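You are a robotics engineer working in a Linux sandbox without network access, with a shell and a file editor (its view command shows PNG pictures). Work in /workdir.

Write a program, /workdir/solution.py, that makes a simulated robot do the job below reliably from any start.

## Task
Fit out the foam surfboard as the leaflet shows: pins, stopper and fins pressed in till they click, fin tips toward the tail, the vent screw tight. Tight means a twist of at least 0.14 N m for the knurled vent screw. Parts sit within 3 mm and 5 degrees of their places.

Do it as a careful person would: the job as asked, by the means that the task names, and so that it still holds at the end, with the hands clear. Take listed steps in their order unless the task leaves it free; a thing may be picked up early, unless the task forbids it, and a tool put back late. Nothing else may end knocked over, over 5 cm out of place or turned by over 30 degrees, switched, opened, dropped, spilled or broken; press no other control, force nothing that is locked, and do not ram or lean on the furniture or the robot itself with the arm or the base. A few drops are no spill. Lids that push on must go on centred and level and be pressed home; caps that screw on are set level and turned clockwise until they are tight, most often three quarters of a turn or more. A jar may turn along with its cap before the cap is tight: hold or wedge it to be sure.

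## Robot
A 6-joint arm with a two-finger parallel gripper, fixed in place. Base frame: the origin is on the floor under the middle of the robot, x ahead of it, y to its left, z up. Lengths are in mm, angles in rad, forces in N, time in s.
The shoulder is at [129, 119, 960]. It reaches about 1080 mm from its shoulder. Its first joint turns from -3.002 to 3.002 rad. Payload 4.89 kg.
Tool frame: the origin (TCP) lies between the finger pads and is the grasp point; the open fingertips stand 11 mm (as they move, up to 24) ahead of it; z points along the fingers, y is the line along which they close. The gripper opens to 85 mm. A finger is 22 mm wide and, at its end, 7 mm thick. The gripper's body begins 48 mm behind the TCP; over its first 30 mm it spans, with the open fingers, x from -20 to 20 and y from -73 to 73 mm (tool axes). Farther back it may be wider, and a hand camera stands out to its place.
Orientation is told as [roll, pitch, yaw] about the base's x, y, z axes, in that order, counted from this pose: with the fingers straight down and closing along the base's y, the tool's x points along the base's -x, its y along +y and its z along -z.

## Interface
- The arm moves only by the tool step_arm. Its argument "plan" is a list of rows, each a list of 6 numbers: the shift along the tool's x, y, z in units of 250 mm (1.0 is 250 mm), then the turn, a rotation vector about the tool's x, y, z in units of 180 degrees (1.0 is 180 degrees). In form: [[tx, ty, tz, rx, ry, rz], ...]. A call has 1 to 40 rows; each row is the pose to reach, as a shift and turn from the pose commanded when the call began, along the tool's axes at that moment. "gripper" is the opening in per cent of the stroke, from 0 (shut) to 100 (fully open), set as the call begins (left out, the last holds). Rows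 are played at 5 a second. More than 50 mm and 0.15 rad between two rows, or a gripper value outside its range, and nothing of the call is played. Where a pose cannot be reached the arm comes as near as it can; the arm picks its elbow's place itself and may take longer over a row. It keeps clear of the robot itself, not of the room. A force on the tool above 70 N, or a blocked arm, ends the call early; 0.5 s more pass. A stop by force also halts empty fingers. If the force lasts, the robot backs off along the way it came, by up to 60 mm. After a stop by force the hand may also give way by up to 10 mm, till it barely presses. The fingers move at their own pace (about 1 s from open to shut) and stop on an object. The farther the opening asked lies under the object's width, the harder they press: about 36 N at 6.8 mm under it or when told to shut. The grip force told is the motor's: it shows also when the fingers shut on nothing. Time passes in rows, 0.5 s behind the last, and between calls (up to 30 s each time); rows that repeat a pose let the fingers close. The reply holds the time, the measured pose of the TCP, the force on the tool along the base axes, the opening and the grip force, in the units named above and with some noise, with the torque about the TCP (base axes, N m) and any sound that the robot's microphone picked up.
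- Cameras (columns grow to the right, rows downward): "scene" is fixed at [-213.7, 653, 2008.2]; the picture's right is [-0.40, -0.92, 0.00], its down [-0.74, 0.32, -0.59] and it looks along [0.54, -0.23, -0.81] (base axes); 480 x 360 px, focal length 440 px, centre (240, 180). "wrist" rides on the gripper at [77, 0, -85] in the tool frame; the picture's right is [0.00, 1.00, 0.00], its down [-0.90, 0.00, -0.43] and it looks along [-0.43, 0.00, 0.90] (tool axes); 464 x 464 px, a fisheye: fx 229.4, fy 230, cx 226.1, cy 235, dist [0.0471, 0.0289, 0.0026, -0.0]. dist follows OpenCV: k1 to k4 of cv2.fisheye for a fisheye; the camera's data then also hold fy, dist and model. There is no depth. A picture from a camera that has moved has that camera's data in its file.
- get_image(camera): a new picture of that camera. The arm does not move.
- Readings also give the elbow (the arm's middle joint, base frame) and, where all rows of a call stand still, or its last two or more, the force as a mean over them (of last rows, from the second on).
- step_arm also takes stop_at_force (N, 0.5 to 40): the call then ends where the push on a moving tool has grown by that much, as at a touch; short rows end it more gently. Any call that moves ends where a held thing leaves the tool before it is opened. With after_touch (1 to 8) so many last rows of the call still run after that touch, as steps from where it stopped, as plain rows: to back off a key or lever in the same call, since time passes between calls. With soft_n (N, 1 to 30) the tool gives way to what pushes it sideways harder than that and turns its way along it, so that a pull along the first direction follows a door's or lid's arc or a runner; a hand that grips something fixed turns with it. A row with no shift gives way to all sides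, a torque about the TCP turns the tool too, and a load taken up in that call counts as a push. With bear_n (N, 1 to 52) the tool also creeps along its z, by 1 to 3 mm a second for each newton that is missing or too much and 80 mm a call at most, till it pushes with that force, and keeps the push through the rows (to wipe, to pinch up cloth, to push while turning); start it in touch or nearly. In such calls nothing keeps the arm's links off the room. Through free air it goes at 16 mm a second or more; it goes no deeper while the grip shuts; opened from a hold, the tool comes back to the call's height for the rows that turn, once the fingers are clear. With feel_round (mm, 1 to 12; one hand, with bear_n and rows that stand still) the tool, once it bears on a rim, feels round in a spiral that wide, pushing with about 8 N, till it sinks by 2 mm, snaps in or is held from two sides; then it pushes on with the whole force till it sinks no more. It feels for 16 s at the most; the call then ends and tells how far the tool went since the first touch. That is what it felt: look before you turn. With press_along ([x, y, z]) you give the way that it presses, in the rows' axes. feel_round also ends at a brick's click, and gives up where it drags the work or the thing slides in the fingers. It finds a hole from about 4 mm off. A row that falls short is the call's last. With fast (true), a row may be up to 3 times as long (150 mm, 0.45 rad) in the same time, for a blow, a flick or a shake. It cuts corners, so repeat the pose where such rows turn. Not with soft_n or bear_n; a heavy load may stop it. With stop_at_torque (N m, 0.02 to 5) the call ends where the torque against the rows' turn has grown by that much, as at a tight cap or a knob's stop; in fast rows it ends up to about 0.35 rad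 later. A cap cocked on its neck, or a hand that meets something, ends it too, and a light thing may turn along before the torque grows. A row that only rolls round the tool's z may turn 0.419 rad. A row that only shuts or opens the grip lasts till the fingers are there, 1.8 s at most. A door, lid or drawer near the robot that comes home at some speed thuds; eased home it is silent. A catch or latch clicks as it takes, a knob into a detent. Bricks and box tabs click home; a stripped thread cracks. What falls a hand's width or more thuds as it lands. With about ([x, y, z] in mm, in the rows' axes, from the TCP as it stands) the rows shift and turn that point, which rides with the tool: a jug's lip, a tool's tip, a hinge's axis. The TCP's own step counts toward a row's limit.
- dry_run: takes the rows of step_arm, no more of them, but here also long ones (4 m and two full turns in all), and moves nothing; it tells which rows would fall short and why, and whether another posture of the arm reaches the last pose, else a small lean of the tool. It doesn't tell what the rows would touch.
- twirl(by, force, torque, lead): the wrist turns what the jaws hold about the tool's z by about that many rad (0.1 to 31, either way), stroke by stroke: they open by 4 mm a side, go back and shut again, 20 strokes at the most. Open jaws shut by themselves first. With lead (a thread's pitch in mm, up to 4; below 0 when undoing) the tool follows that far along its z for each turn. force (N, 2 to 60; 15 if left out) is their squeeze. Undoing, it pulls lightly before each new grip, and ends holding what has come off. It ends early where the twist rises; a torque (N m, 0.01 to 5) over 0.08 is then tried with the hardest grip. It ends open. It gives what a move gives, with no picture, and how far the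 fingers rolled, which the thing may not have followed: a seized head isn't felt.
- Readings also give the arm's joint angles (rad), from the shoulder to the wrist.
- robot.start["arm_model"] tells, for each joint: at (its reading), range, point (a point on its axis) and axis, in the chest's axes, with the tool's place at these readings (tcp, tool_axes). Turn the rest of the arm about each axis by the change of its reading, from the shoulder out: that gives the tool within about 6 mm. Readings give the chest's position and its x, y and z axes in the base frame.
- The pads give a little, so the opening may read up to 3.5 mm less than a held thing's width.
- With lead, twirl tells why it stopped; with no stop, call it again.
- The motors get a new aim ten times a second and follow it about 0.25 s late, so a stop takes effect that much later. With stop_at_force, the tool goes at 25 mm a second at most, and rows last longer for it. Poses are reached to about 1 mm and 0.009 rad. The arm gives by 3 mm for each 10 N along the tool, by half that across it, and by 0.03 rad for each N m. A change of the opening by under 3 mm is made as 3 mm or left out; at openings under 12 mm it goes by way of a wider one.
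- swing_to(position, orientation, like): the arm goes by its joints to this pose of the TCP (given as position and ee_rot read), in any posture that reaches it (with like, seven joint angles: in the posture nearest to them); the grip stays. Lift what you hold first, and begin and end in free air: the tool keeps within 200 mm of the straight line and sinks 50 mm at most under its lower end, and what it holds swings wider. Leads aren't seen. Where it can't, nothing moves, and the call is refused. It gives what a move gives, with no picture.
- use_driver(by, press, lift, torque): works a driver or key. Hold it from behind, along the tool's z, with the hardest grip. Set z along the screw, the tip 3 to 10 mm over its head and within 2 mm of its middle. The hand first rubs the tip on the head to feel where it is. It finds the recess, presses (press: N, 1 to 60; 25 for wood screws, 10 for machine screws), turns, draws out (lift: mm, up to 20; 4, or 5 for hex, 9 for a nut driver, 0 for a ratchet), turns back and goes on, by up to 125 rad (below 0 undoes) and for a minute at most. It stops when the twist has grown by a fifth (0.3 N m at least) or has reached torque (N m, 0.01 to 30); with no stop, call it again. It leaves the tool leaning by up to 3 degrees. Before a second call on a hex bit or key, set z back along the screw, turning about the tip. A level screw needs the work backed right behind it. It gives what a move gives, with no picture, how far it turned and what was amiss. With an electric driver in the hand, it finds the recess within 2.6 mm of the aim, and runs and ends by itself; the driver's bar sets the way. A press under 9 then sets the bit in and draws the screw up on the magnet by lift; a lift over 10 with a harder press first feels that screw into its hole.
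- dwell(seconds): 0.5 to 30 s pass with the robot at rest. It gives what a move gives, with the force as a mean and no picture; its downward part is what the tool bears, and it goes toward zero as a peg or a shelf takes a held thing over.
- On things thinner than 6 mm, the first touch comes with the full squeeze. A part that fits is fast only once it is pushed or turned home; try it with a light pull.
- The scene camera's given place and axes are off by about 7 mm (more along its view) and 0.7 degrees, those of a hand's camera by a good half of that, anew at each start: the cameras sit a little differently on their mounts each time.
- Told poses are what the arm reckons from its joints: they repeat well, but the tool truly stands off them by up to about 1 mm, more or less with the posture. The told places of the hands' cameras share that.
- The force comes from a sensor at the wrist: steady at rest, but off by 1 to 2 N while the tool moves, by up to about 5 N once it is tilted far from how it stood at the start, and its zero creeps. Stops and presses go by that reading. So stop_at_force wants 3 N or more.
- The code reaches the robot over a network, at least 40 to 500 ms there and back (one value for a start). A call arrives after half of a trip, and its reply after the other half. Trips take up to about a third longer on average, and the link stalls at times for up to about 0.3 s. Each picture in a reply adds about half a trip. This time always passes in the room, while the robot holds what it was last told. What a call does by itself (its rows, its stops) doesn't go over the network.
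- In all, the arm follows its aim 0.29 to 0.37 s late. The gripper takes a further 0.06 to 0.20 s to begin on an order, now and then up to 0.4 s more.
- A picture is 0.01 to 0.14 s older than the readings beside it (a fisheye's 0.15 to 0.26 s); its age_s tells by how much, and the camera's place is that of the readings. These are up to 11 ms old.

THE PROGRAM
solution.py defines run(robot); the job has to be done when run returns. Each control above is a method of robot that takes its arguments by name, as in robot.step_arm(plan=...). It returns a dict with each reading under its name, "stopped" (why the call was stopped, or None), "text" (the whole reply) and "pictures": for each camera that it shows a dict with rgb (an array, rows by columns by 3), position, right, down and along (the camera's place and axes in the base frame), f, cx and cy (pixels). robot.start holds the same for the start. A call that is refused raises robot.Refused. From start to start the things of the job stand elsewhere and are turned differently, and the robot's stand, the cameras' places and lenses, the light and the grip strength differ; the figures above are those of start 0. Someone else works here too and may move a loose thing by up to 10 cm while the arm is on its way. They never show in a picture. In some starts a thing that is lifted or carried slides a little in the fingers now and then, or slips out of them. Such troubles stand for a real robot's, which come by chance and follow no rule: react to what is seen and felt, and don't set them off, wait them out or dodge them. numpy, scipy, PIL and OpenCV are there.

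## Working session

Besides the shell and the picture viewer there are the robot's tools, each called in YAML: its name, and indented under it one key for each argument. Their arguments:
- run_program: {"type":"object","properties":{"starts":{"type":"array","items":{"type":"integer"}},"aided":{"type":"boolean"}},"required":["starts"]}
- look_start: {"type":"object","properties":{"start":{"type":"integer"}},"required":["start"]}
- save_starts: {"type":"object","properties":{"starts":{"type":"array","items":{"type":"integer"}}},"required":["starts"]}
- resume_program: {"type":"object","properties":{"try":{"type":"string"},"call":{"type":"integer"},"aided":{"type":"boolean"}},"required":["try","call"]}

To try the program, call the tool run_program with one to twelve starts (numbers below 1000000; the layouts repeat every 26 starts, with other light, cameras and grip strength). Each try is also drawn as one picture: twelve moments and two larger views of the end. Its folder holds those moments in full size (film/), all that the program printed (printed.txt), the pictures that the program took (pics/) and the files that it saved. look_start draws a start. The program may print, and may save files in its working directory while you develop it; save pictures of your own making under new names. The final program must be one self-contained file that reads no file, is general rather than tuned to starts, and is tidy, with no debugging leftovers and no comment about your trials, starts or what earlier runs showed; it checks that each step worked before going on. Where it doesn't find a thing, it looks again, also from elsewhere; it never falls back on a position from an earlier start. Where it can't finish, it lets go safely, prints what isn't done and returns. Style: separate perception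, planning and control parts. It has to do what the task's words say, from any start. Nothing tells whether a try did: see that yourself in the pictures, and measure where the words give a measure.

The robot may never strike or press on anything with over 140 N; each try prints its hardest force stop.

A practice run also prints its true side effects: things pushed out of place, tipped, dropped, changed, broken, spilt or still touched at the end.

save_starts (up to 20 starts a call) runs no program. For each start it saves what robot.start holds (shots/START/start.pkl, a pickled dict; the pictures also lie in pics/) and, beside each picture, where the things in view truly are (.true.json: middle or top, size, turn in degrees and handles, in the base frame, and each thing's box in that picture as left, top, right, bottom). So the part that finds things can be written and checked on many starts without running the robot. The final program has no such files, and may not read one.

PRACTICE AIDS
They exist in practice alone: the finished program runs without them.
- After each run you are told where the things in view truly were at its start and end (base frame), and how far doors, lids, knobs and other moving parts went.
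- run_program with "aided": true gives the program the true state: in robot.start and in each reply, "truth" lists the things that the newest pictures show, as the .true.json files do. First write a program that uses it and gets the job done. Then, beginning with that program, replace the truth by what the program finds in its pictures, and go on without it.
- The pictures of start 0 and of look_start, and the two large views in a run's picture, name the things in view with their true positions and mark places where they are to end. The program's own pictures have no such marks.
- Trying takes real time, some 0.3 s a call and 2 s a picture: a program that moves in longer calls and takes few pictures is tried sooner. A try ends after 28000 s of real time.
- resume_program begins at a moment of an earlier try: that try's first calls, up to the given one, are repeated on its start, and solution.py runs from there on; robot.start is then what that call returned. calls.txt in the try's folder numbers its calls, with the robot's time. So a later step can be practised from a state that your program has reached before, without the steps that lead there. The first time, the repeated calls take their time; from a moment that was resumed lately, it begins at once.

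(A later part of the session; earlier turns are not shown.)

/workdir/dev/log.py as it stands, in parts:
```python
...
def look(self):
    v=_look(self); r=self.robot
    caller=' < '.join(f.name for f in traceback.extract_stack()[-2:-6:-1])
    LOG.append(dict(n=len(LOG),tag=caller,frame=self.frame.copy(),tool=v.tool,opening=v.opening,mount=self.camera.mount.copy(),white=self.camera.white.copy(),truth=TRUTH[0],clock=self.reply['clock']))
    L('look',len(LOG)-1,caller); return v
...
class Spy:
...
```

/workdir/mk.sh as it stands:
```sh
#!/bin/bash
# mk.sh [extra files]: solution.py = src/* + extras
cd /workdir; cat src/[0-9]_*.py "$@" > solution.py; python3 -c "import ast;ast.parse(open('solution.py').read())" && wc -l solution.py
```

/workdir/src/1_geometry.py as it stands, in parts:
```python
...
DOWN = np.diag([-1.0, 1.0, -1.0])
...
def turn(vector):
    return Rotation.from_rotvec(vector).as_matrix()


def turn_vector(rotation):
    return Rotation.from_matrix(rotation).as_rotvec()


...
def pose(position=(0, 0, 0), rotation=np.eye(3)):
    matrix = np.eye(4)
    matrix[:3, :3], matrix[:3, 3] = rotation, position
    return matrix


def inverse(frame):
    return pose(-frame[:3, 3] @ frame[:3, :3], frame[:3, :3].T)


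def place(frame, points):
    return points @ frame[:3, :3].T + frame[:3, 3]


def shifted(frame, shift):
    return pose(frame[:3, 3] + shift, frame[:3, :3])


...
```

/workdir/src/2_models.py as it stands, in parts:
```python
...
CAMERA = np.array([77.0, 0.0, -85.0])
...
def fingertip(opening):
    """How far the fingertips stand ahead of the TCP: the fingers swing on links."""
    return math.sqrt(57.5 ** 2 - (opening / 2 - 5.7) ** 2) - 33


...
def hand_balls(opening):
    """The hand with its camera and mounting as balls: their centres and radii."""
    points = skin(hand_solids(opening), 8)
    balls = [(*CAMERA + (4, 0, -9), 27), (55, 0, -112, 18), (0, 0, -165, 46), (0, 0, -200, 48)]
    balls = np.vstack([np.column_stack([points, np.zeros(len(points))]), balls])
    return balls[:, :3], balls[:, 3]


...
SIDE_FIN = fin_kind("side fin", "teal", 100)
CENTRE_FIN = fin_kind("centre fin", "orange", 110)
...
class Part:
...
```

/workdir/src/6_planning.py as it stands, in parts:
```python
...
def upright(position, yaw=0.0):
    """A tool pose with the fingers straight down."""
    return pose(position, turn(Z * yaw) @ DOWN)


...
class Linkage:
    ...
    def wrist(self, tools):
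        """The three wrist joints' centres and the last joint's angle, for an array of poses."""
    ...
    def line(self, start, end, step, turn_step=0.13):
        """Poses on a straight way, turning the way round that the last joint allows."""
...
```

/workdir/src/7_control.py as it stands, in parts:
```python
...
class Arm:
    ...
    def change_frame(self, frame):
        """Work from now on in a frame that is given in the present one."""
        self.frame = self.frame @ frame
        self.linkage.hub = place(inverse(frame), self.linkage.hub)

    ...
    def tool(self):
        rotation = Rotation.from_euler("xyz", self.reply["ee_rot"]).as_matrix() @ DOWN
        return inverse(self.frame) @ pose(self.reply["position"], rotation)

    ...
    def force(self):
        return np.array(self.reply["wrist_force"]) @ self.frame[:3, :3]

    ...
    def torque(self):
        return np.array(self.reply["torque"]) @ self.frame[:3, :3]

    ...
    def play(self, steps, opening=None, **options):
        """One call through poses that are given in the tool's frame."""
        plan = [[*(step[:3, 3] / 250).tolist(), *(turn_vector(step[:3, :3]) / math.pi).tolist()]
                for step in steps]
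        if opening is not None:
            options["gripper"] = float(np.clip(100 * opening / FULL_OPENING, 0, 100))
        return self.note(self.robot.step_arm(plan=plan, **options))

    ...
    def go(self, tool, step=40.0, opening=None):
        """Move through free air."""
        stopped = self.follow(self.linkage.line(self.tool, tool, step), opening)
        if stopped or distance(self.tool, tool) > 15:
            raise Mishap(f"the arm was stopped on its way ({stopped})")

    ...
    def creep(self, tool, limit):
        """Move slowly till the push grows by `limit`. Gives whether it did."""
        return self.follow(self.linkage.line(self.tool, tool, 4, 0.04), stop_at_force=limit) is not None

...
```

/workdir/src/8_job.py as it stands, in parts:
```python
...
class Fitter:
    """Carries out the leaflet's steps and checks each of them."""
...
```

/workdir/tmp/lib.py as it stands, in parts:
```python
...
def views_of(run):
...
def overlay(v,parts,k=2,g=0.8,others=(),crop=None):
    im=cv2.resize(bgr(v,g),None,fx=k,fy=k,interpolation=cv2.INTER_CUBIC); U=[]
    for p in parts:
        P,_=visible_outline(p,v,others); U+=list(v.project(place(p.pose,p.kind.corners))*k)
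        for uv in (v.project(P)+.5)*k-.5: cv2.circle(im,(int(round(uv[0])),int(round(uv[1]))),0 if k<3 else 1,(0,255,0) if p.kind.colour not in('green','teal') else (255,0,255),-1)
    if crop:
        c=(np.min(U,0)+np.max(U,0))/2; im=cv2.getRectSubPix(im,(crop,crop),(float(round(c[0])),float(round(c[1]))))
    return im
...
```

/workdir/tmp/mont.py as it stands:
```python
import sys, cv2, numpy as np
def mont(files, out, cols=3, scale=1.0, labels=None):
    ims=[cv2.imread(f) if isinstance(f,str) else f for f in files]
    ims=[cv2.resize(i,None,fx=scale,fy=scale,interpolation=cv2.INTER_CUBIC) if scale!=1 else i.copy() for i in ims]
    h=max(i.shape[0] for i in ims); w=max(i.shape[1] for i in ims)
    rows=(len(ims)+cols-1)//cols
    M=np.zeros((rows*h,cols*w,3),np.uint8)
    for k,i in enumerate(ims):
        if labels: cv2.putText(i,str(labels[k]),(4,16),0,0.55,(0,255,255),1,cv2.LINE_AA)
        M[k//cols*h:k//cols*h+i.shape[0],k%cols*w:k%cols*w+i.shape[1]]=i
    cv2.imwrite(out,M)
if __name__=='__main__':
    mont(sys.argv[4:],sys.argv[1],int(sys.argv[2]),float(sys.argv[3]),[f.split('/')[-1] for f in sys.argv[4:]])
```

run_program:
  starts: [2,4,6,9,14,17]
  aided: true

```text
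start 2: the program ran to its end; ended at 954 s after 643 calls; force stops 0; side effects: none; picture: runs/017_start2/film.png
truly, at the start (base frame, mm): fin box middle [613.0, -130.0, 752.0], turned -93.0 degrees; fin box middle [549.0, -30.0, 752.0], turned -97.0 degrees; fin box middle [554.0, 51.0, 752.0], turned -82.0 degrees; push pin middle [541.0, -595.0, 765.0], turned -90.0 degrees; push pin middle [541.0, -655.0, 765.0], turned -90.0 degrees; push pin middle [591.0, -595.0, 765.0], turned -90.0 degrees; push pin middle [591.0, -655.0, 765.0], turned -90.0 degrees; push pin middle [641.0, -595.0, 765.0], turned -90.0 degrees; push pin middle [641.0, -655.0, 765.0], turned -90.0 degrees; knurled vent screw middle [696.0, -595.0, 769.0], turned -90.0 degrees; leash stopper middle [696.0, -655.0, 768.0], turned -90.0 degrees; centre fin middle [721.0, 50.0, 810.0], turned -90.0 degrees; side fin middle [721.0, -10.0, 805.0], turned -90.0 degrees; side fin middle [721.0, -70.0, 805.0], turned -90.0 degrees
truly, at the end (base frame, mm): fin box middle [711.0, -452.0, 826.0], turned -90.0 degrees; fin box middle [591.0, -330.0, 826.0], turned -90.0 degrees; fin box middle [711.0, -208.0, 826.0], turned -90.0 degrees; push pin middle [527.0, -330.0, 835.0], turned -90.0 degrees; push pin middle [775.0, -452.0, 835.0], turned -91.0 degrees; push pin middle [647.0, -208.0, 835.0], turned -90.0 degrees; push pin middle [647.0, -452.0, 835.0], turned -90.0 degrees; push pin middle [655.0, -330.0, 835.0], turned -90.0 degrees; push pin middle [775.0, -208.0, 835.0], turned -90.0 degrees; knurled vent screw middle [746.0, -330.0, 831.0], turned -86.0 degrees; leash stopper middle [551.0, -410.0, 830.0], turned -90.0 degrees; centre fin middle [581.0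, -330.0, 886.0], turned -90.0 degrees; side fin middle [701.0, -208.0, 881.0], turned -90.0 degrees; side fin middle [701.0, -452.0, 881.0], turned -90.0 degrees
right fin: the side fin did not click
The board is fitted out.

start 4: the program ran to its end; ended at 940 s after 585 calls; force stops 0; side effects: none; picture: runs/017_start4/film.png
truly, at the start (base frame, mm): fin box middle [672.0, 62.0, 752.0], turned -78.0 degrees; fin box middle [660.0, 168.0, 752.0], turned -90.0 degrees; fin box middle [655.0, 258.0, 752.0], turned -89.0 degrees; push pin middle [641.0, -395.0, 765.0], turned -90.0 degrees; push pin middle [641.0, -455.0, 765.0], turned -90.0 degrees; push pin middle [691.0, -395.0, 765.0], turned -90.0 degrees; push pin middle [691.0, -455.0, 765.0], turned -90.0 degrees; push pin middle [741.0, -395.0, 765.0], turned -90.0 degrees; push pin middle [741.0, -455.0, 765.0], turned -90.0 degrees; knurled vent screw middle [796.0, -395.0, 769.0], turned -90.0 degrees; leash stopper middle [796.0, -455.0, 768.0], turned -90.0 degrees; centre fin middle [821.0, 250.0, 810.0], turned -90.0 degrees; side fin middle [821.0, 190.0, 805.0], turned -90.0 degrees; side fin middle [821.0, 130.0, 805.0], turned -90.0 degrees
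truly, at the end (base frame, mm): fin box middle [811.0, -252.0, 826.0], turned -90.0 degrees; fin box middle [691.0, -130.0, 826.0], turned -90.0 degrees; fin box middle [811.0, -8.0, 826.0], turned -90.0 degrees; push pin middle [627.0, -130.0, 835.0], turned -90.0 degrees; push pin middle [875.0, -252.0, 835.0], turned -90.0 degrees; push pin middle [747.0, -8.0, 835.0], turned -90.0 degrees; push pin middle [747.0, -252.0, 835.0], turned -90.0 degrees; push pin middle [755.0, -130.0, 835.0], turned -90.0 degrees; push pin middle [875.0, -8.0, 835.0], turned -90.0 degrees; knurled vent screw middle [846.0, -130.0, 831.0], turned -84.0 degrees; leash stopper middle [651.0, -210.0, 830.0], turned -90.0 degrees; centre fin middle [681.0, -130.0, 886.0], turned -90.0 degrees; side fin middle [801.0, -8.0, 881.0], turned -90.0 degrees; side fin middle [801.0, -252.0, 881.0], turned -90.0 degrees
The board is fitted out.

start 6: the program ran to its end; ended at 1293 s after 789 calls; force stops 0; side effects: grom fin centre on the floor; picture: runs/017_start6/film.png
truly, at the start (base frame, mm): fin box middle [486.0, 445.0, 752.0], turned -44.0 degrees; fin box middle [357.0, 421.0, 752.0], turned -52.0 degrees; fin box middle [276.0, 492.0, 752.0], turned -13.0 degrees; push pin middle [733.0, 33.0, 765.0], turned -45.0 degrees; push pin middle [775.0, -10.0, 765.0], turned -45.0 degrees; push pin middle [768.0, 68.0, 765.0], turned -45.0 degrees; push pin middle [810.0, 25.0, 765.0], turned -45.0 degrees; push pin middle [846.0, 61.0, 765.0], turned -45.0 degrees; leash stopper middle [885.0, 100.0, 768.0], turned -45.0 degrees; centre fin middle [404.0, 616.0, 810.0], turned -45.0 degrees; side fin middle [446.0, 573.0, 805.0], turned -45.0 degrees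; side fin middle [489.0, 531.0, 805.0], turned -45.0 degrees
truly, at the end (base frame, mm): fin box middle [752.0, 254.0, 826.0], turned -45.0 degrees; fin box middle [581.0, 255.0, 826.0], turned -45.0 degrees; fin box middle [579.0, 426.0, 826.0], turned -45.0 degrees; push pin middle [797.0, 299.0, 835.0], turned -55.0 degrees; push pin middle [706.0, 209.0, 835.0], turned -45.0 degrees; push pin middle [626.0, 301.0, 835.0], turned -45.0 degrees; push pin middle [624.0, 472.0, 835.0], turned -45.0 degrees; knurled vent screw middle [690.0, 365.0, 831.0], turned -43.0 degrees; leash stopper middle [609.0, 170.0, 830.0], turned -45.0 degrees; centre fin middle [351.0, -116.0, 3.0], turned 146.0 degrees; side fin middle [572.0, 419.0, 881.0], turned -45.0 degrees; side fin middle [745.0, 247.0, 881.0], turned -45.0 degrees; leaflet middle [1170.0, 209.0, 873.0], turned -31.0 degrees
vent screw: the part slipped out of the fingers
centre fin: the part slipped out of the fingers
centre fin: the centre fin is not where it was
centre fin: the centre fin is not where it was
centre fin: the centre fin is not where it was
centre fin: the centre fin is not where it was
Stopped: the centre fin lies where the fingers cannot take it
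Not done: centre fin

start 9: the program ran to its end; ended at 857 s after 564 calls; force stops 0; side effects: none; picture: runs/017_start9/film.png
truly, at the start (base frame, mm): fin box middle [401.0, 540.0, 752.0], turned -48.0 degrees; fin box middle [340.0, 588.0, 752.0], turned -55.0 degrees; fin box middle [274.0, 643.0, 752.0], turned -29.0 degrees; push pin middle [733.0, 174.0, 765.0], turned -45.0 degrees; push pin middle [775.0, 132.0, 765.0], turned -45.0 degrees; push pin middle [768.0, 209.0, 765.0], turned -45.0 degrees; push pin middle [810.0, 167.0, 765.0], turned -45.0 degrees; push pin middle [803.0, 245.0, 765.0], turned -45.0 degrees; push pin middle [846.0, 202.0, 765.0], turned -45.0 degrees; knurled vent screw middle [842.0, 284.0, 769.0], turned -45.0 degrees; leash stopper middle [885.0, 241.0, 768.0], turned -45.0 degrees; centre fin middle [404.0, 757.0, 810.0], turned -45.0 degrees; side fin middle [446.0, 715.0, 805.0], turned -45.0 degrees; side fin middle [489.0, 672.0, 805.0], turned -45.0 degrees
truly, at the end (base frame, mm): fin box middle [580.0, 396.0, 826.0], turned -45.0 degrees; fin box middle [579.0, 568.0, 826.0], turned -45.0 degrees; fin box middle [752.0, 395.0, 826.0], turned -45.0 degrees; push pin middle [535.0, 351.0, 835.0], turned -45.0 degrees; push pin middle [797.0, 441.0, 835.0], turned -45.0 degrees; push pin middle [534.0, 523.0, 835.0], turned -51.0 degrees; push pin middle [706.0, 350.0, 835.0], turned -45.0 degrees; push pin middle [626.0, 442.0, 835.0], turned -45.0 degrees; push pin middle [624.0, 613.0, 835.0], turned -45.0 degrees; knurled vent screw middle [690.0, 506.0, 831.0], turned -39.0 degrees; leash stopper middle [609.0, 312.0, 830.0], turned -46.0 degrees; centre fin middle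 [573.0, 390.0, 886.0], turned -45.0 degrees; side fin middle [572.0, 561.0, 881.0], turned -46.0 degrees; side fin middle [745.0, 388.0, 881.0], turned -45.0 degrees
The board is fitted out.

start 14: the program ran to its end; ended at 1202 s after 689 calls; force stops 0; side effects: none; picture: runs/017_start14/film.png
truly, at the start (base frame, mm): fin box middle [582.0, -474.0, 752.0], turned -147.0 degrees; fin box middle [576.0, -345.0, 752.0], turned -145.0 degrees; fin box middle [658.0, -259.0, 752.0], turned -117.0 degrees; push pin middle [174.0, -733.0, 765.0], turned -135.0 degrees; push pin middle [132.0, -775.0, 765.0], turned -135.0 degrees; push pin middle [209.0, -768.0, 765.0], turned -135.0 degrees; push pin middle [167.0, -810.0, 765.0], turned -135.0 degrees; push pin middle [245.0, -803.0, 765.0], turned -135.0 degrees; push pin middle [202.0, -846.0, 765.0], turned -135.0 degrees; knurled vent screw middle [284.0, -842.0, 769.0], turned -135.0 degrees; leash stopper middle [241.0, -885.0, 768.0], turned -135.0 degrees; centre fin middle [757.0, -404.0, 810.0], turned -135.0 degrees; side fin middle [715.0, -446.0, 805.0], turned -135.0 degrees; side fin middle [673.0, -488.0, 805.0], turned -135.0 degrees
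truly, at the end (base frame, mm): fin box middle [395.0, -752.0, 826.0], turned -135.0 degrees; fin box middle [397.0, -580.0, 826.0], turned -135.0 degrees; fin box middle [567.0, -579.0, 826.0], turned -135.0 degrees; push pin middle [352.0, -535.0, 835.0], turned -135.0 degrees; push pin middle [441.0, -797.0, 835.0], turned -135.0 degrees; push pin middle [523.0, -534.0, 835.0], turned -158.0 degrees; push pin middle [350.0, -706.0, 835.0], turned -134.0 degrees; push pin middle [442.0, -626.0, 835.0], turned -135.0 degrees; push pin middle [613.0, -624.0, 835.0], turned -135.0 degrees; knurled vent screw middle [506.0, -690.0, 831.0], turned -129.0 degrees; leash stopper middle [312.0, -609.0, 830.0], turned -135.0 degrees; centre fin middle [757.0, -404.0, 810.0], turned -135.0 degrees; side fin middle [559.0, -570.0, 890.0], turned -135.0 degrees; side fin middle [388.0, -745.0, 881.0], turned -135.0 degrees
left fin: the side fin does not go in
Stopped: a part was not found
Not done: left fin, centre fin

start 17: the program ran to its end; ended at 873 s after 588 calls; force stops 0; side effects: none; picture: runs/017_start17/film.png
truly, at the start (base frame, mm): fin box middle [515.0, -32.0, 752.0], turned -90.0 degrees; fin box middle [440.0, 70.0, 752.0], turned -90.0 degrees; fin box middle [455.0, 151.0, 752.0], turned -69.0 degrees; push pin middle [441.0, -495.0, 765.0], turned -90.0 degrees; push pin middle [441.0, -555.0, 765.0], turned -90.0 degrees; push pin middle [491.0, -495.0, 765.0], turned -90.0 degrees; push pin middle [491.0, -555.0, 765.0], turned -90.0 degrees; push pin middle [541.0, -495.0, 765.0], turned -90.0 degrees; push pin middle [541.0, -555.0, 765.0], turned -90.0 degrees; knurled vent screw middle [596.0, -495.0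, 769.0], turned -90.0 degrees; leash stopper middle [596.0, -555.0, 768.0], turned -90.0 degrees; centre fin middle [621.0, 150.0, 810.0], turned -90.0 degrees; side fin middle [621.0, 90.0, 805.0], turned -90.0 degrees; side fin middle [621.0, 30.0, 805.0], turned -90.0 degrees
truly, at the end (base frame, mm): fin box middle [611.0, -352.0, 826.0], turned -90.0 degrees; fin box middle [491.0, -230.0, 826.0], turned -90.0 degrees; fin box middle [611.0, -108.0, 826.0], turned -90.0 degrees; push pin middle [427.0, -230.0, 835.0], turned -90.0 degrees; push pin middle [675.0, -352.0, 835.0], turned -90.0 degrees; push pin middle [547.0, -108.0, 835.0], turned -90.0 degrees; push pin middle [547.0, -352.0, 835.0], turned -90.0 degrees; push pin middle [555.0, -230.0, 835.0], turned -90.0 degrees; push pin middle [675.0, -108.0, 835.0], turned -90.0 degrees; knurled vent screw middle [646.0, -230.0, 831.0], turned -87.0 degrees; leash stopper middle [451.0, -310.0, 830.0], turned -90.0 degrees; centre fin middle [481.0, -230.0, 886.0], turned -90.0 degrees; side fin middle [601.0, -108.0, 881.0], turned -90.0 degrees; side fin middle [601.0, -352.0, 881.0], turned -90.0 degrees
The board is fitted out.
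```

```bash
cd /workdir; cat > tmp/sm.sh <<'EOF'
#!/bin/bash
# summary of a run's log: per seat, number of calls, touches, troubles
for d in "$@"; do echo "== $d"; awk '/^> fill/{if(n)printf "%s:%d%s ",n,c,(t?"/t"t:""); n=substr($3,1,1) substr($4,1,1) substr($5,1,1); c=0;t=0} /^ #/{c++} /changed by as much/{t++} END{printf "%s:%d\n",n,c}' /workdir/runs/$d/log.txt; grep -n "^!!\|left the tool\|> take [dsl]" /workdir/runs/$d/log.txt | cut -c1-150; done
EOF
chmod +x tmp/sm.sh; tmp/sm.sh 017_start{2,4,6,9,14,17}; for d in 017_start{2,4,6,9,14,17}; do grep "^= check" runs/$d/log.txt | awk -F'true-prior' '{print $2}' | tr -d ' \n' ; echo; done
```

```text
== 017_start2
cfb:22 lfb:23 rfb:40 crp:24/t1 cfp:24 lrp:25 lfp:24 rrp:23 rfp:25/t1 vs:29/t1 ls:24 rf:63/t2 lf:23 cf:28
128:> take drag tilt [-1.0, -29.0, -3.0]
== 017_start4
cfb:23 lfb:23 rfb:39 crp:23 cfp:24 lrp:24 lfp:24/t1 rrp:23 rfp:25 vs:29/t1 ls:23 rf:25 lf:23 cf:26
129:> take drag tilt [-8.0, -30.0, 9.0]
== 017_start6
cfb:23 lfb:23 rfb:39/t1 crp:23/t1 cfp:24 lrp:23/t1 lfp:23/t1 rrp:24/t1 rfp:27/t1 vs:46/t1 ls:23 rf:25 lf:23 cf:96
129:> take drag tilt [-11.0, -39.0, -3.0]
449: #419 step_arm 11  t 601.3 p [154.7  -1.3  89.1] F [0.9, -0.8, 0.3] T [0.11, 0.14, -0.02] w 0.0 stopped in row 11: the held thing left the tool; t
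646: #597 step_arm 17  t 1011.8 p [  1.1   1.  200.4] F [1.8, -0.2, 0.9] T [0.01, 0.26, -0.01] w 0.0 stopped in row 17: the held thing left the tool; 
702:!! examine Lost('the centre fin is not where it was')
721:!! examine Lost('the centre fin is not where it was')
742:!! examine Lost('the centre fin is not where it was')
774:!! examine Lost('the centre fin is not where it was')
805:!! fill Unfinished('the centre fin lies where the fingers cannot take it')
== 017_start9
cfb:23 lfb:23 rfb:24 crp:23/t1 cfp:24/t1 lrp:24 lfp:23/t1 rrp:23 rfp:25/t1 vs:28/t1 ls:24 rf:25 lf:23 cf:28
== 017_start14
cfb:23 lfb:23 rfb:43/t1 crp:23/t1 cfp:24/t1 lrp:24 lfp:23 rrp:23/t1 rfp:25/t1 vs:28/t1 ls:25/t1 rf:28/t1 lf:98
130:> take drag tilt [-1.0, -10.0, -12.0]
629:!! enter Mishap('the side fin does not go in')
707:!! search Unfinished('a part was not found')
708:!! fill Unfinished('a part was not found')
== 017_start17
cfb:22 lfb:23 rfb:41/t1 crp:23/t1 cfp:25 lrp:24/t1 lfp:24/t1 rrp:23/t1 rfp:25/t1 vs:29/t1 ls:24 rf:25 lf:23 cf:26
128:> take drag tilt [-11.0, -10.0, -1.0]
([1.2,1.0,-1.4],0)([0.7,0.1,-1.5],0)([0.6,0.4,-1.6],0)([1.0,0.6,-1.9],0)([0.1,0.5,-1.2],1)([-0.1,0.5,-1.2],1)([0.3,0.9,-0.8],1)([1.2,1.0,-1.0],1)([0.8,0.4,-0.9],0)([0.3,1.1,-1.9],1)([-0.0,0.5,-1.0],1)([-0.6,1.2,-1.6],1)([0.1,1.1,-1.7],0)([0.2,1.0,-2.0],1)([-0.2,0.6,-1.1],0)
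([0.2,-0.2,-0.5],0)([0.4,-0.1,0.1],0)([-0.1,-0.5,-0.2],0)([-0.5,-0.2,-0.4],0)([-0.8,-0.6,0.0],0)([-0.9,-0.4,-0.3],0)([-0.6,-0.1,-0.3],0)([-0.6,-0.3,0.9],0)([-0.4,-0.5,-0.3],1)([-0.6,0.1,0.0],1)([-0.1,-0.8,0.2],1)([-0.7,-0.0,-0.5],0)([-1.0,-0.5,-0.9],1)([-1.0,0.5,-0.6],0)
([0.3,-0.2,-0.4],1)([-0.6,-0.4,0.1],0)([0.1,0.0,0.7],1)([0.1,-0.2,0.9],1)([0.2,-0.4,0.2],0)([-0.1,-0.9,0.2],1)([0.0,-0.3,1.0],0)([0.0,-0.7,-0.1],1)([-0.3,-0.7,-1.1],1)([-0.5,-0.4,1.3],1)([0.2,-0.5,-0.6],0)([-1.2,-0.3,0.4],0)([-0.3,-0.9,0.1],0)
([0.1,0.6,0.3],0)([-0.1,0.2,-4.3],0)([0.6,0.3,-3.2],1)([0.1,-0.3,0.4],1)([0.0,0.2,0.8],0)([-0.7,0.2,-1.8],1)([0.3,-0.1,0.2],1)([0.0,-0.1,1.3],0)([0.2,0.1,-0.1],0)([0.4,0.4,0.1],0)([0.0,-0.1,0.6],0)([-0.6,0.5,-0.2],0)([-0.6,0.5,-0.3],1)([-1.6,-0.4,-3.2],2)
([1.4,-0.0,0.5],0)([0.8,0.0,-0.1],0)([0.5,0.3,0.1],0)([0.8,-1.1,-0.9],2)([0.7,-0.8,0.0],0)([0.8,0.4,0.2],0)([0.6,-0.5,-0.2],0)([0.4,-0.9,0.6],1)([1.2,-0.3,-0.5],1)([-0.1,-0.3,0.1],0)([0.1,-0.6,0.6],0)([-0.2,-0.8,0.4],0)([-0.9,-0.7,-6.6],2)
([0.2,0.8,-0.8],0)([0.5,-0.2,-0.9],0)([1.1,0.0,-0.7],5)([-0.2,0.7,0.0],0)([-0.0,0.6,-0.1],0)([0.2,0.0,-0.9],0)([0.5,-0.1,0.2],0)([0.8,0.2,-0.3],1)([1.3,0.7,-0.1],1)([0.5,0.2,-0.6],0)([0.1,0.1,-0.4],0)([-0.3,0.7,-0.3],0)([-0.3,0.1,-0.9],1)([-0.2,0.7,-0.8],1)
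```

```bash
cd /workdir; grep -n "^look.*check_hold\|^= check" runs/017_start14/log.txt | tail -4 | cut -c1-200;  grep -n "^look.*check_hold\|^= check" runs/017_start2/log.txt | tail -6 | cut -c1-200; cat > tmp/s2.py <<'EOF'
from lib import *
ims=[]
for r,k in (('017_start14',2),('017_start2',2)):
    V=[v for v in views_of(r) if 'check_hold' in v.meta['tag']][-k:]
    for v in V:
        p=Part(SIDE_FIN if not(r=='017_start2' and v is V[-1]) else CENTRE_FIN,v.tool@inverse(pose((0,0,32+fingertip(7)),DOWN)),held=True)
        im=overlay(v,[p],k=3,g=0.6); ims.append(im[330:1100,520:850])
cv2.imwrite('/workdir/tmp/o.png',np.hstack(ims))
EOF
cd tmp; python3 s2.py; sed -n 575,630p ../runs/017_start14/log.txt | cut -c1-130 | grep "stop_at\|bear"
```

```text
541:look 90 check_hold < g < carry < advance
542:= check_hold firm q0.65 [-0.0, 0.8, 0.9] [-0.4, 0.3, -0.0] | loose q0.67 [0.1, 1.0, 3.1] [-0.3, -0.3, 0.2] | true-prior ([-0.2, -0.8, 0.4], 0)
584:look 96 check_hold < g < carry < advance
585:= check_hold firm q0.53 [-0.4, 1.0, -0.7] [0.1, -0.7, 0.0] | loose q0.59 [3.2, 1.0, -0.6] [0.1, -4.5, -0.1] | true-prior ([-0.9, -0.7, -6.6], 2)
594:look 98 check_hold < g < carry < advance
595:= check_hold firm q0.57 [-0.2, -0.4, 0.1] [0.1, -0.1, 0.2] | loose q0.53 [1.5, -0.5, 2.7] [0.1, -2.1, 0.1] | true-prior ([0.1, 1.1, -1.7], 0)
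635:look 104 check_hold < g < carry < advance
636:= check_hold firm q0.54 [-0.2, -0.4, 0.0] [0.1, -0.1, 0.2] | loose q0.55 [1.3, -0.5, 3.0] [0.1, -1.8, 0.1] | true-prior ([0.2, 1.0, -2.0], 1)
676:look 110 check_hold < g < carry < advance
677:= check_hold firm q0.46 [-0.1, -1.0, 1.1] [-0.1, 0.1, 0.0] | loose q0.51 [0.2, -0.7, 4.6] [0.1, -0.3, 0.1] | true-prior ([-0.2, 0.6, -1.1], 0)
 #532 step_arm 5 {'stop_at_force': 6} t 967.1 p [141.  319.6  -6.8] F [0.9, 0.2, 0.6] T [-0.04, 0.14, -0.01] w 20.1 
 #533 step_arm 2 {'stop_at_force': 6} t 968.5 p [142.  320.3 -12.3] F [1.3, -0.2, 0.2] T [0.01, 0.2, -0.01] w 20.1 
 #535 step_arm 6 {'stop_at_force': 15} t 972.4 p [141.9 320.3   9. ] F [1.5, 0.0, 0.2] T [-0.01, 0.24, -0.03] w 6.5 
 #543 step_arm 4 {'stop_at_force': 4} t 983.7 p [121.5 121.1  81.9] F [1.0, 0.3, 0.3] T [-0.05, 0.15, -0.01] w 6.1 stopped in row 
 #544 step_arm 6 {'bear_n': 8} t 985.9 p [122.2 121.1  81. ] F [2.5, -1.0, 6.2] T [0.06, 0.27, -0.01] w 6.1 mean force: [2.45, -0.
 #549 step_arm 3 {'stop_at_force': 4} t 992.0 p [123.  120.9  80.6] F [1.2, -0.2, 0.1] T [0.0, 0.19, -0.01] w 6.1 stopped in row 3
 #550 step_arm 6 {'bear_n': 8} t 994.2 p [123.6 121.5  79. ] F [2.5, -1.9, 6.9] T [0.06, 0.14, -0.02] w 6.1 mean force: [2.15, -1.
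 #555 step_arm 4 {'stop_at_force': 4} t 1000.5 p [120.7 120.4  78.7] F [0.7, 0.3, -0.2] T [-0.05, 0.11, -0.01] w 6.1 stopped in ro
 #556 step_arm 6 {'bear_n': 8} t 1002.6 p [121.8 120.8  76.8] F [1.9, -1.5, 6.8] T [-0.04, 0.19, 0.0] w 6.1 mean force: [1.69, -1.
 #561 step_arm 3 {'stop_at_force': 4} t 1009.0 p [121.8 122.1  76.3] F [0.7, -0.1, -0.7] T [-0.08, 0.2, -0.02] w 6.1 stopped in ro
 #562 step_arm 6 {'bear_n': 8} t 1011.1 p [123.2 122.2  74.7] F [1.1, -1.9, 7.7] T [-0.06, 0.22, -0.03] w 6.1 mean force: [1.49, -
 #567 step_arm 4 {'stop_at_force': 4} t 1017.5 p [122.4 119.8  75.1] F [1.2, 0.3, 0.9] T [-0.06, 0.1, -0.01] w 6.1 stopped in row 
 #568 step_arm 6 {'bear_n': 8} t 1019.7 p [122.6 119.7  74.9] F [0.8, 1.1, 8.3] T [0.04, 0.16, -0.01] w 6.1 mean force: [1.19, 0.5
 #573 step_arm 3 {'stop_at_force': 4} t 1025.9 p [123.6 121.1  74.8] F [0.9, -0.5, 1.0] T [0.03, 0.1, -0.02] w 6.1 stopped in row 
 #574 step_arm 6 {'bear_n': 8} t 1028.1 p [123.7 121.   74.7] F [0.0, 0.4, 6.6] T [0.05, 0.08, -0.02] w 6.1 mean force: [0.03, 0.6
 #579 step_arm 4 {'stop_at_force': 4} t 1034.5 p [120.  120.8  75.5] F [1.9, -0.5, 1.6] T [-0.06, 0.19, 0.01] w 6.1 stopped in row
 #580 step_arm 6 {'bear_n': 8} t 1036.7 p [120.3 120.3  75. ] F [3.7, -2.7, 5.8] T [-0.05, 0.19, -0.01] w 6.1 mean force: [2.97, -
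```

View /workdir/tmp/o.png

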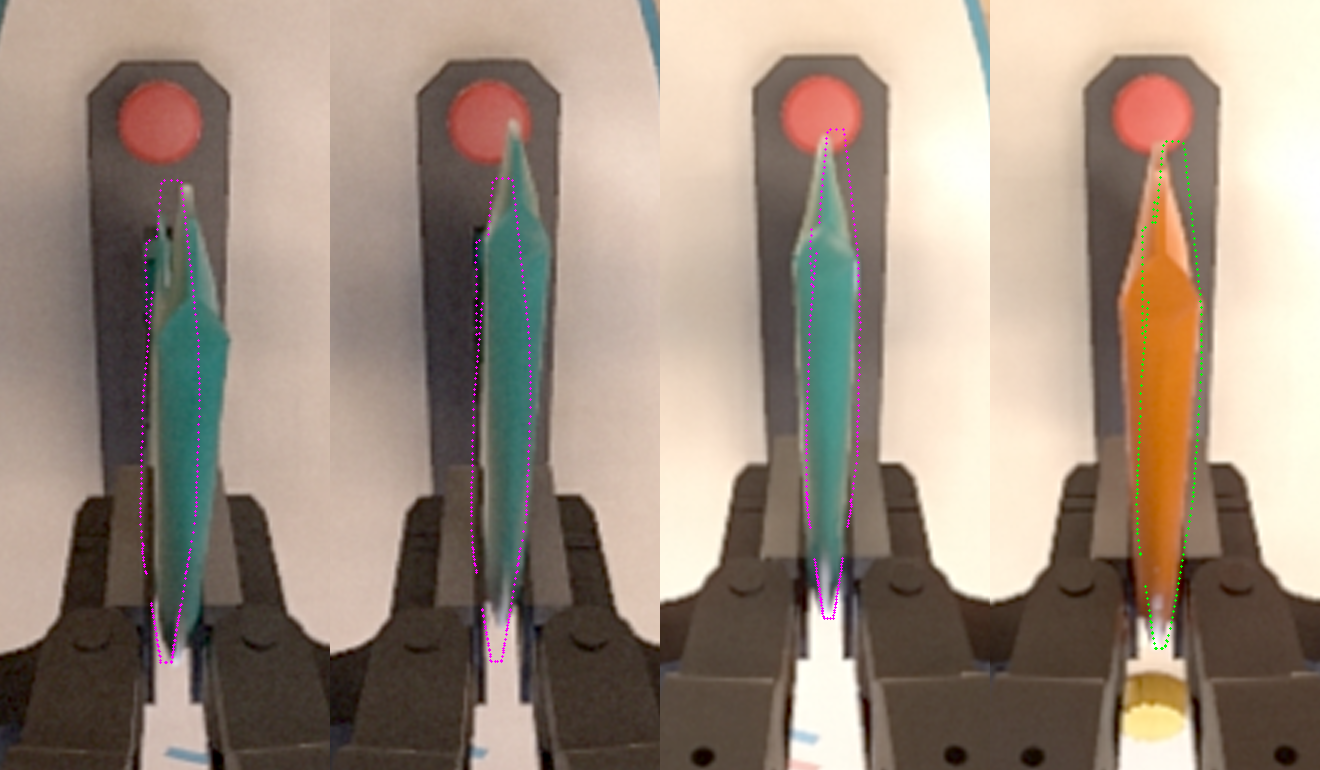

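```bash
cd /workdir; grep -h "feel_round" runs/017*/log.txt | cut -c1-330; for d in 017_start{2,4,6,9,14,17}; do echo $d; grep "^= check" runs/$d/log.txt | sed 's/.*firm q\([0-9.]*\) \[\([^]]*\)\].*loose q\([0-9.]*\) \[\([^]]*\)\] \[[^,]*, \([^,]*\),.*prior (\[[^,]*, [^,]*, \([^]]*\)\], \([0-9]*\))/q\1,\3 \2|\4 p\5 T\6,\7/; s/, / /g' | head -11 | paste -sd';' ; done; grep -h "bear_n': 24" runs/017_start14/log.txt | cut -c30-110
```

```text
 #467 step_arm 6 {'bear_n': 8, 'feel_round': 5} t 868.0 p [-38.8 -80.4  25.5] F [-0.7, 1.2, 2.0] T [-0.07, 0.14, -0.03] w 29.6 mean force: [0.31, 0.4, 7.52] | the tool went since the first touch: [0.5, -0.5, 0.2] | stopped in row 6: it sank and bears again, or is held from two sides; the commanded pose is now the measured one
 #387 step_arm 6 {'bear_n': 8, 'feel_round': 5} t 553.6 p [ 185.6 -122.8   40.4] F [0.9, 0.1, 1.2] T [0.0, 0.1, 0.01] w 17.6 mean force: [-0.49, -0.08, 4.58] | the tool went since the first touch: [0.2, 0.2, -7.1] | stopped in row 6: it sank and bears again, or is held from two sides; the commanded pose is now the measured one
017_start2
q0.87,0.86 0.3 -0.6 -0.3|0.3 -0.6 -0.4 p-0.3 T-1.4,0;q0.93,0.92 0.2 -0.8 -0.5|0.2 -0.8 -0.7 p-0.3 T-1.5,0;q0.81,0.81 0.1 -0.7 -0.1|0.1 -0.7 -0.2 p-0.4 T-1.6,0;q0.93,0.95 0.1 -0.2 0.0|0.2 -0.2 -0.1 p-0.6 T-1.9,0;q0.92,0.94 -0.1 -0.6 -0.4|0.0 -0.6 -0.6 p0.1 T-1.2,1;q0.82,0.88 -0.1 -0.4 -0.3|0.3 -0.4 -1.3 p-0.8 T-1.2,1;q0.79,0.82 -0.0 -0.6 -0.2|0.1 -0.6 -0.4 p-0.2 T-0.8,1;q0.89,0.89 0.1 -0.6 0.1|-0.1 -0.5 0.5 p0.9 T-1.0,1;q0.76,0.75 0.1 -0.4 0.1|0.2 -0.4 0.1 p-0.7 T-0.9,0;q0.72,0.70 -0.2 -0.7 -0.6|0.2 -0.7 -1.2 p-0.5 T-1.9,1;q0.36,0.36 -0.0 -0.3 -0.1|0.1 -0.3 -0.3 p-0.5 T-1.0,1
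017_start4
q0.78,0.78 0.1 0.2 -0.3|0.2 0.2 -0.5 p-0.3 T-0.5,0;q0.86,0.85 0.1 0.3 -0.7|0.1 0.4 -1.0 p-0.4 T0.1,0;q0.67,0.70 0.3 0.5 -0.3|0.4 0.8 -1.9 p-1.5 T-0.2,0;q0.79,0.83 0.1 0.2 0.0|0.4 0.3 -0.3 p-1.5 T-0.4,0;q0.85,0.82 0.1 0.4 -0.2|0.3 0.2 -0.7 p-1.1 T0.0,0;q0.89,0.91 0.0 0.5 -0.1|0.3 0.3 -0.6 p-0.7 T-0.3,0;q0.85,0.87 0.1 0.7 0.0|0.2 0.7 -0.0 p-0.4 T-0.3,0;q0.72,0.80 0.2 0.9 0.3|0.5 0.8 0.4 p-1.6 T0.9,0;q0.94,0.96 0.1 0.4 -0.1|0.3 0.4 -0.3 p-1.1 T-0.3,1;q0.71,0.71 -0.0 0.3 -0.4|0.2 0.3 -0.7 p-0.2 T0.0,1;q0.45,0.45 0.1 0.3 0.1|0.1 0.3 0.1 p-0.1 T0.2,1
017_start6
q0.87,0.87 -0.2 0.6 -0.4|-0.2 0.6 -0.5 p-0.3 T-0.4,1;q0.87,0.86 -0.3 0.8 -0.1|-0.3 0.8 -0.2 p-0.3 T0.1,0;q0.87,0.87 -0.1 0.7 -0.2|-0.1 0.7 -0.3 p-0.3 T0.7,1;q0.85,0.88 0.2 0.4 0.3|0.2 0.4 0.5 p-0.8 T0.9,1;q0.91,0.95 0.2 0.2 -0.0|0.4 0.2 -0.2 p-1.1 T0.2,0;q0.91,0.88 0.1 1.0 -0.1|0.2 1.0 -0.4 p-0.4 T0.2,1;q0.85,0.87 0.0 0.5 -0.2|0.2 0.5 -0.4 p-0.5 T1.0,0;q0.97,0.97 0.1 0.5 0.1|0.2 0.5 0.1 p-0.3 T-0.1,1;q0.84,0.83 -0.2 1.0 -0.7|0.4 0.7 -1.6 p-1.3 T-1.1,1;q0.71,0.69 0.4 0.3 0.4|0.3 0.2 0.6 p-0.3 T1.3,1;q0.29,0.30 -0.1 0.5 -0.3|0.2 0.5 -0.8 p-0.7 T-0.6,0
017_start9
q0.75,0.74 0.1 -0.5 -0.6|0.1 -0.4 -0.8 p-0.4 T0.3,0;q0.72,0.78 -0.1 -0.7 -3.4|-0.0 -0.4 -5.1 p-0.6 T-4.3,0;q0.71,0.73 0.5 -0.6 -2.9|0.7 -0.2 -5.0 p-0.4 T-3.2,1;q0.85,0.90 0.2 -0.5 0.1|0.5 -0.3 -0.4 p-1.5 T0.4,1;q0.58,0.55 0.3 -0.3 0.4|0.0 -0.3 1.4 p0.1 T0.8,0;q0.68,0.92 -0.3 -0.2 -0.7|0.5 -0.1 -2.5 p-1.7 T-1.8,1;q0.87,0.87 0.1 -0.4 0.0|0.2 -0.3 0.0 p-0.4 T0.2,1;q0.57,0.55 0.3 -0.1 0.4|0.0 -0.2 1.4 p0.3 T1.3,0;q0.86,0.87 0.0 0.1 -0.1|0.2 0.1 -0.4 p-0.6 T-0.1,0;q0.67,0.72 0.1 -0.3 -0.5|0.6 -0.3 -1.1 p-1.5 T0.1,0;q0.34,0.34 0.0 -0.6 -0.0|0.2 -0.6 -0.2 p-0.6 T0.6,0
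017_start14
q0.71,0.71 -0.0 1.1 0.1|-0.0 1.1 0.1 p-0.3 T0.5,0;q0.83,0.82 -0.1 1.1 -0.5|-0.1 1.1 -0.6 p-0.3 T-0.1,0;q0.72,0.72 0.0 1.2 0.1|0.0 1.2 0.0 p-0.4 T0.1,0;q0.75,0.83 -0.0 0.5 -0.3|0.3 0.5 -1.0 p-1.1 T-0.9,2;q0.95,0.95 0.1 0.8 -0.1|0.3 0.7 -0.3 p-0.8 T0.0,0;q0.94,0.93 0.0 1.1 -0.3|0.4 1.0 -1.0 p-1.2 T0.2,0;q0.97,0.97 0.0 0.8 -0.1|0.0 0.8 -0.2 p0.2 T-0.2,0;q0.79,0.80 0.2 0.8 0.1|0.2 0.8 -0.1 p-0.6 T0.6,1;q0.96,0.95 -0.0 1.3 -0.4|0.2 1.3 -0.6 p-0.3 T-0.5,1;q0.64,0.63 0.0 1.1 -0.3|0.0 1.1 -0.4 p0.5 T0.1,0;q0.37,0.37 -0.2 0.9 -0.4|0.0 0.9 -1.0 p-0.1 T0.6,0
017_start17
q0.86,0.85 0.1 0.2 -0.3|0.1 0.2 -0.5 p-0.5 T-0.8,0;q0.87,0.87 -0.2 0.0 -0.4|-0.2 0.0 -0.6 p-0.4 T-0.9,0;q0.82,0.82 0.0 0.0 -0.8|0.0 0.0 -1.0 p0.1 T-0.7,5;q0.93,0.92 -0.0 0.5 -0.1|0.2 0.5 -0.6 p-0.8 T0.0,0;q0.97,0.98 -0.2 0.4 -0.7|0.0 0.4 -1.2 p-0.2 T-0.1,0;q0.82,0.89 -0.1 0.1 -0.4|-0.3 0.0 -0.5 p1.5 T-0.9,0;q0.96,0.92 0.2 0.2 0.2|0.2 0.1 0.2 p-0.7 T0.2,0;q0.84,0.85 0.1 0.2 0.0|-0.1 0.3 0.3 p0.8 T-0.3,1;q0.94,0.94 0.3 0.1 0.3|0.2 0.1 0.5 p-0.7 T-0.1,1;q0.72,0.74 0.0 0.0 -0.4|0.3 -0.0 -0.9 p-0.5 T-0.6,0;q0.67,0.67 -0.1 0.4 -0.3|0.3 0.4 -0.7 p-0.9 T-0.4,0
24} t 320.8 p [-63.2  -0.7  33.3] F [-1.8, 4.0, 24.8] T [0.06, 0.12, 0.0] w 17.5 
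24} t 373.2 p [63.9 -1.  33.2] F [-2.7, 5.8, 24.7] T [0.3, 0.03, -0.01] w 17.5 me
24} t 428.7 p [ 56.5 121.   33.7] F [-3.1, 5.7, 25.2] T [0.22, 0.16, 0.01] w 17.5
24} t 485.2 p [184.4 120.8  33.5] F [-2.9, 3.8, 24.0] T [0.27, 0.11, -0.01] w 17.
24} t 537.4 p [  55.9 -123.    33.8] F [-0.4, 6.3, 24.8] T [0.22, 0.18, -0.01] w 
24} t 591.4 p [ 184.5 -122.9   32.7] F [-0.5, 4.7, 24.4] T [0.17, 0.07, -0.01] w 
24} t 872.8 p [-39.5 -80.6  24.1] F [-3.8, 7.0, 25.1] T [0.12, 0.22, 0.0] w 29.6 
24} t 933.1 p [ 120.3 -122.9   64.2] F [1.5, 5.2, 23.8] T [-0.03, 0.04, 0.02] w 6
```

```bash
cd /workdir; cat > dev/e4.py <<'EOF'
def run(robot):
    robot=Spy(robot); job=Fitter(robot); arm=job.arm
    arm.change_frame(pose((580,396.5,830),turn(Z*math.pi/4)))
    arm.go(upright((60,0,300))); arm.go(upright((60,0,80)),opening=0)
    cmd=[upright((60,0,80))]
    def to(T,**k):
        rows=arm.linkage.line(cmd[0],T,k.pop('step',40)); arm.play([inverse(cmd[0])@t for t in rows],**k); cmd[0]=T
        return (arm.tool[:3,3]-T[:3,3]).round(1).tolist()
    for xy in ((120,122),(0,0),(184,-122),(120,122)):
        out=[to(upright((*xy,z))) for z in (120,110,100,92,84)]+[to(upright((*xy,z)),stop_at_force=4,step=4) for z in (76,68,60)]
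        print(out)
        out=[to(upright((xy[0]+d,xy[1],60))) for d in (0,0,.5,1,1.5,2,1.5,1,.5,0)]
        print('  x',out)
        to(upright((*xy,120)))
    # camera extent
    for pitch in (0.7,1.0,1.3):
        for sgn in (-1,):
            T=pose((300,0,170),turn(Y*sgn*pitch)@DOWN); arm.go(upright((300,0,200))); arm.go(T)
            hit=arm.creep(shifted(T,-Z*165),5)
            t=arm.tool; cam=place(t,CAMERA)
            print('pitch',sgn*pitch,hit,'tcp',t[:3,3].round(1),'cam',cam.round(1),'model room',np.min(place(t,hand_balls(0)[0])[:,2]-hand_balls(0)[1]).round(1),arm.force.round(1),arm.torque.round(2))
            arm.look(); arm.go(T)
    arm.go(upright((300,0,200)))
EOF
./mk.sh dev/log.py dev/e4.py
```

```text
1621 solution.py
```

run_program:
  starts: [0]
  aided: true

```text
start 0: the program crashed; ended at 91 s after 79 calls; force stops 0; side effects: none; picture: runs/018_start0/film.png
truly, at the start (base frame, mm): fin box middle [391.0, 549.0, 752.0], turned -36.0 degrees; fin box middle [336.0, 595.0, 752.0], turned -50.0 degrees; fin box middle [276.0, 650.0, 752.0], turned -42.0 degrees; push pin middle [732.0, 174.0, 765.0], turned -45.0 degrees; push pin middle [775.0, 132.0, 765.0], turned -45.0 degrees; push pin middle [768.0, 210.0, 765.0], turned -45.0 degrees; push pin middle [810.0, 167.0, 765.0], turned -45.0 degrees; push pin middle [803.0, 245.0, 765.0], turned -45.0 degrees; push pin middle [846.0, 203.0, 765.0], turned -45.0 degrees; knurled vent screw middle [842.0, 284.0, 769.0], turned -45.0 degrees; leash stopper middle [884.0, 241.0, 768.0], turned -45.0 degrees; centre fin middle [403.0, 757.0, 810.0], turned -45.0 degrees; side fin middle [446.0, 715.0, 805.0], turned -45.0 degrees; side fin middle [488.0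, 673.0, 805.0], turned -45.0 degrees
truly, at the end (base frame, mm): fin box middle [391.0, 549.0, 752.0], turned -36.0 degrees; fin box middle [336.0, 595.0, 752.0], turned -50.0 degrees; fin box middle [276.0, 650.0, 752.0], turned -42.0 degrees; push pin middle [732.0, 174.0, 765.0], turned -45.0 degrees; push pin middle [775.0, 132.0, 765.0], turned -45.0 degrees; push pin middle [768.0, 210.0, 765.0], turned -45.0 degrees; push pin middle [810.0, 167.0, 765.0], turned -45.0 degrees; push pin middle [803.0, 245.0, 765.0], turned -45.0 degrees; push pin middle [846.0, 203.0, 765.0], turned -45.0 degrees; knurled vent screw middle [842.0, 284.0, 769.0], turned -45.0 degrees; leash stopper middle [884.0, 241.0, 768.0], turned -45.0 degrees; centre fin middle [403.0, 757.0, 810.0], turned -45.0 degrees; side fin middle [446.0, 715.0, 805.0], turned -45.0 degrees; side fin middle [488.0, 673.0, 805.0], turned -45.0 degrees
[[0.8, 0.7, 0.9], [0.8, 0.4, 1.3], [0.6, 0.5, 0.7], [1.2, 0.6, 1.3], [0.9, 0.6, 0.8], [1.2, 0.8, 1.3], [1.2, 0.5, 1.2], [1.1, 0.6, 1.3]]
  x [[1.1, 0.6, 1.5], [1.1, 0.6, 1.5], [0.6, 0.6, 1.5], [1.5, 0.1, 0.7], [0.9, 0.3, 0.9], [1.2, 0.8, 0.9], [0.6, 0.1, 0.9], [1.1, 0.1, 1.0], [0.8, -0.1, 0.8], [1.3, -0.1, 0.9]]
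[[0.6, 0.6, 0.4], [0.5, 0.6, -0.2], [0.8, 0.1, 0.2], [0.8, -0.3, 0.0], [0.8, 0.2, -0.1], [0.6, 0.1, 0.5], [1.0, -0.1, -0.3], [0.8, -0.0, 0.0]]
  x [[0.8, 0.1, 0.2], [0.8, 0.1, 0.2], [1.3, 0.5, 0.0], [0.8, 0.5, 0.0], [0.3, 0.5, 0.0], [0.9, 0.5, 0.0], [1.5, 0.2, -0.1], [1.1, -0.1, 0.2], [1.6, -0.1, 0.2], [1.2, 0.4, 0.2]]
[[1.0, 0.2, 0.8], [0.8, 0.1, 0.9], [0.8, -0.1, 0.5], [0.8, 0.2, 0.8], [0.7, 0.1, 0.5], [0.8, 0.2, 0.4], [0.8, 0.3, 0.7], [1.0, 0.3, 0.3]]
  x [[1.1, 0.2, 0.4], [1.0, 0.3, 0.3], [0.5, 0.3, 0.3], [1.0, 0.7, 0.6], [0.4, 0.6, 0.5], [1.2, 0.0, 0.6], [1.7, 0.0, 0.6], [1.4, -0.3, 0.6], [1.3, 0.7, 0.5], [1.0, 0.2, 0.5]]
[[1.1, 0.3, 1.4], [0.4, 0.1, 1.2], [1.0, 0.3, 0.6], [0.6, 0.3, 1.1], [0.6, 0.3, 1.1], [0.8, 0.1, 1.2], [0.8, 0.3, 0.6], [0.8, 0.0, 0.9]]
  x [[0.8, 0.0, 1.2], [0.8, 0.0, 1.1], [1.2, 0.5, 1.1], [0.6, 0.5, 1.1], [0.1, 0.5, 1.0], [1.1, -0.0, 0.9], [1.6, 0.1, 0.9], [0.7, 0.5, 1.1], [1.2, 0.4, 1.2], [0.8, 0.3, 1.1]]
Traceback (most recent call last):
  File "solution.py", line 1616, in run
    T=pose((300,0,170),turn(Y*sgn*pitch)@DOWN); arm.go(upright((300,0,200))); arm.go(T)
                                                ~~~~~~^^^^^^^^^^^^^^^^^^^^^^
  File "solution.py", line 1199, in go
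    raise Mishap(f"the arm was stopped on its way ({stopped})")
<run_path>.Mishap: the arm was stopped on its way (None)
```

```bash
cd /workdir; cat > dev/e4.py <<'EOF'
def run(robot):
    robot=Spy(robot); job=Fitter(robot); arm=job.arm
    arm.change_frame(pose((580,396.5,830),turn(Z*math.pi/4)))
    arm.go(upright((60,0,300))); arm.go(upright((60,0,180)),opening=0)
    def probe(R,x):
        T=pose((x,0,170),R); arm.go(T)
        hit=arm.creep(shifted(T,-Z*150),5)
        t=arm.tool; cam=place(t,CAMERA); b=place(t,hand_balls(0)[0])[:,2]-hand_balls(0)[1]; 
        print(np.degrees(turn_vector(R@DOWN)).round(),hit,'tcp',t[:3,3].round(1),'cam',cam.round(1),'model room',b[:-4].min().round(1),b[-4:].round(1),(arm.linkage.wrist(t)[0][:,2]-62).round(),arm.force.round(1),arm.torque.round(2))
        arm.go(T)
    for pitch in (0.65,0.85,1.1): probe(turn(-Y*pitch)@DOWN,330)
    arm.go(upright((200,0,200)))
    for pitch in (1.2,1.35): probe(turn(-Y*pitch)@turn(Z*1.57)@DOWN,420)
    arm.go(upright((200,0,200),1.5)); 
EOF
./mk.sh dev/log.py dev/e4.py
```

```text
1612 solution.py
```

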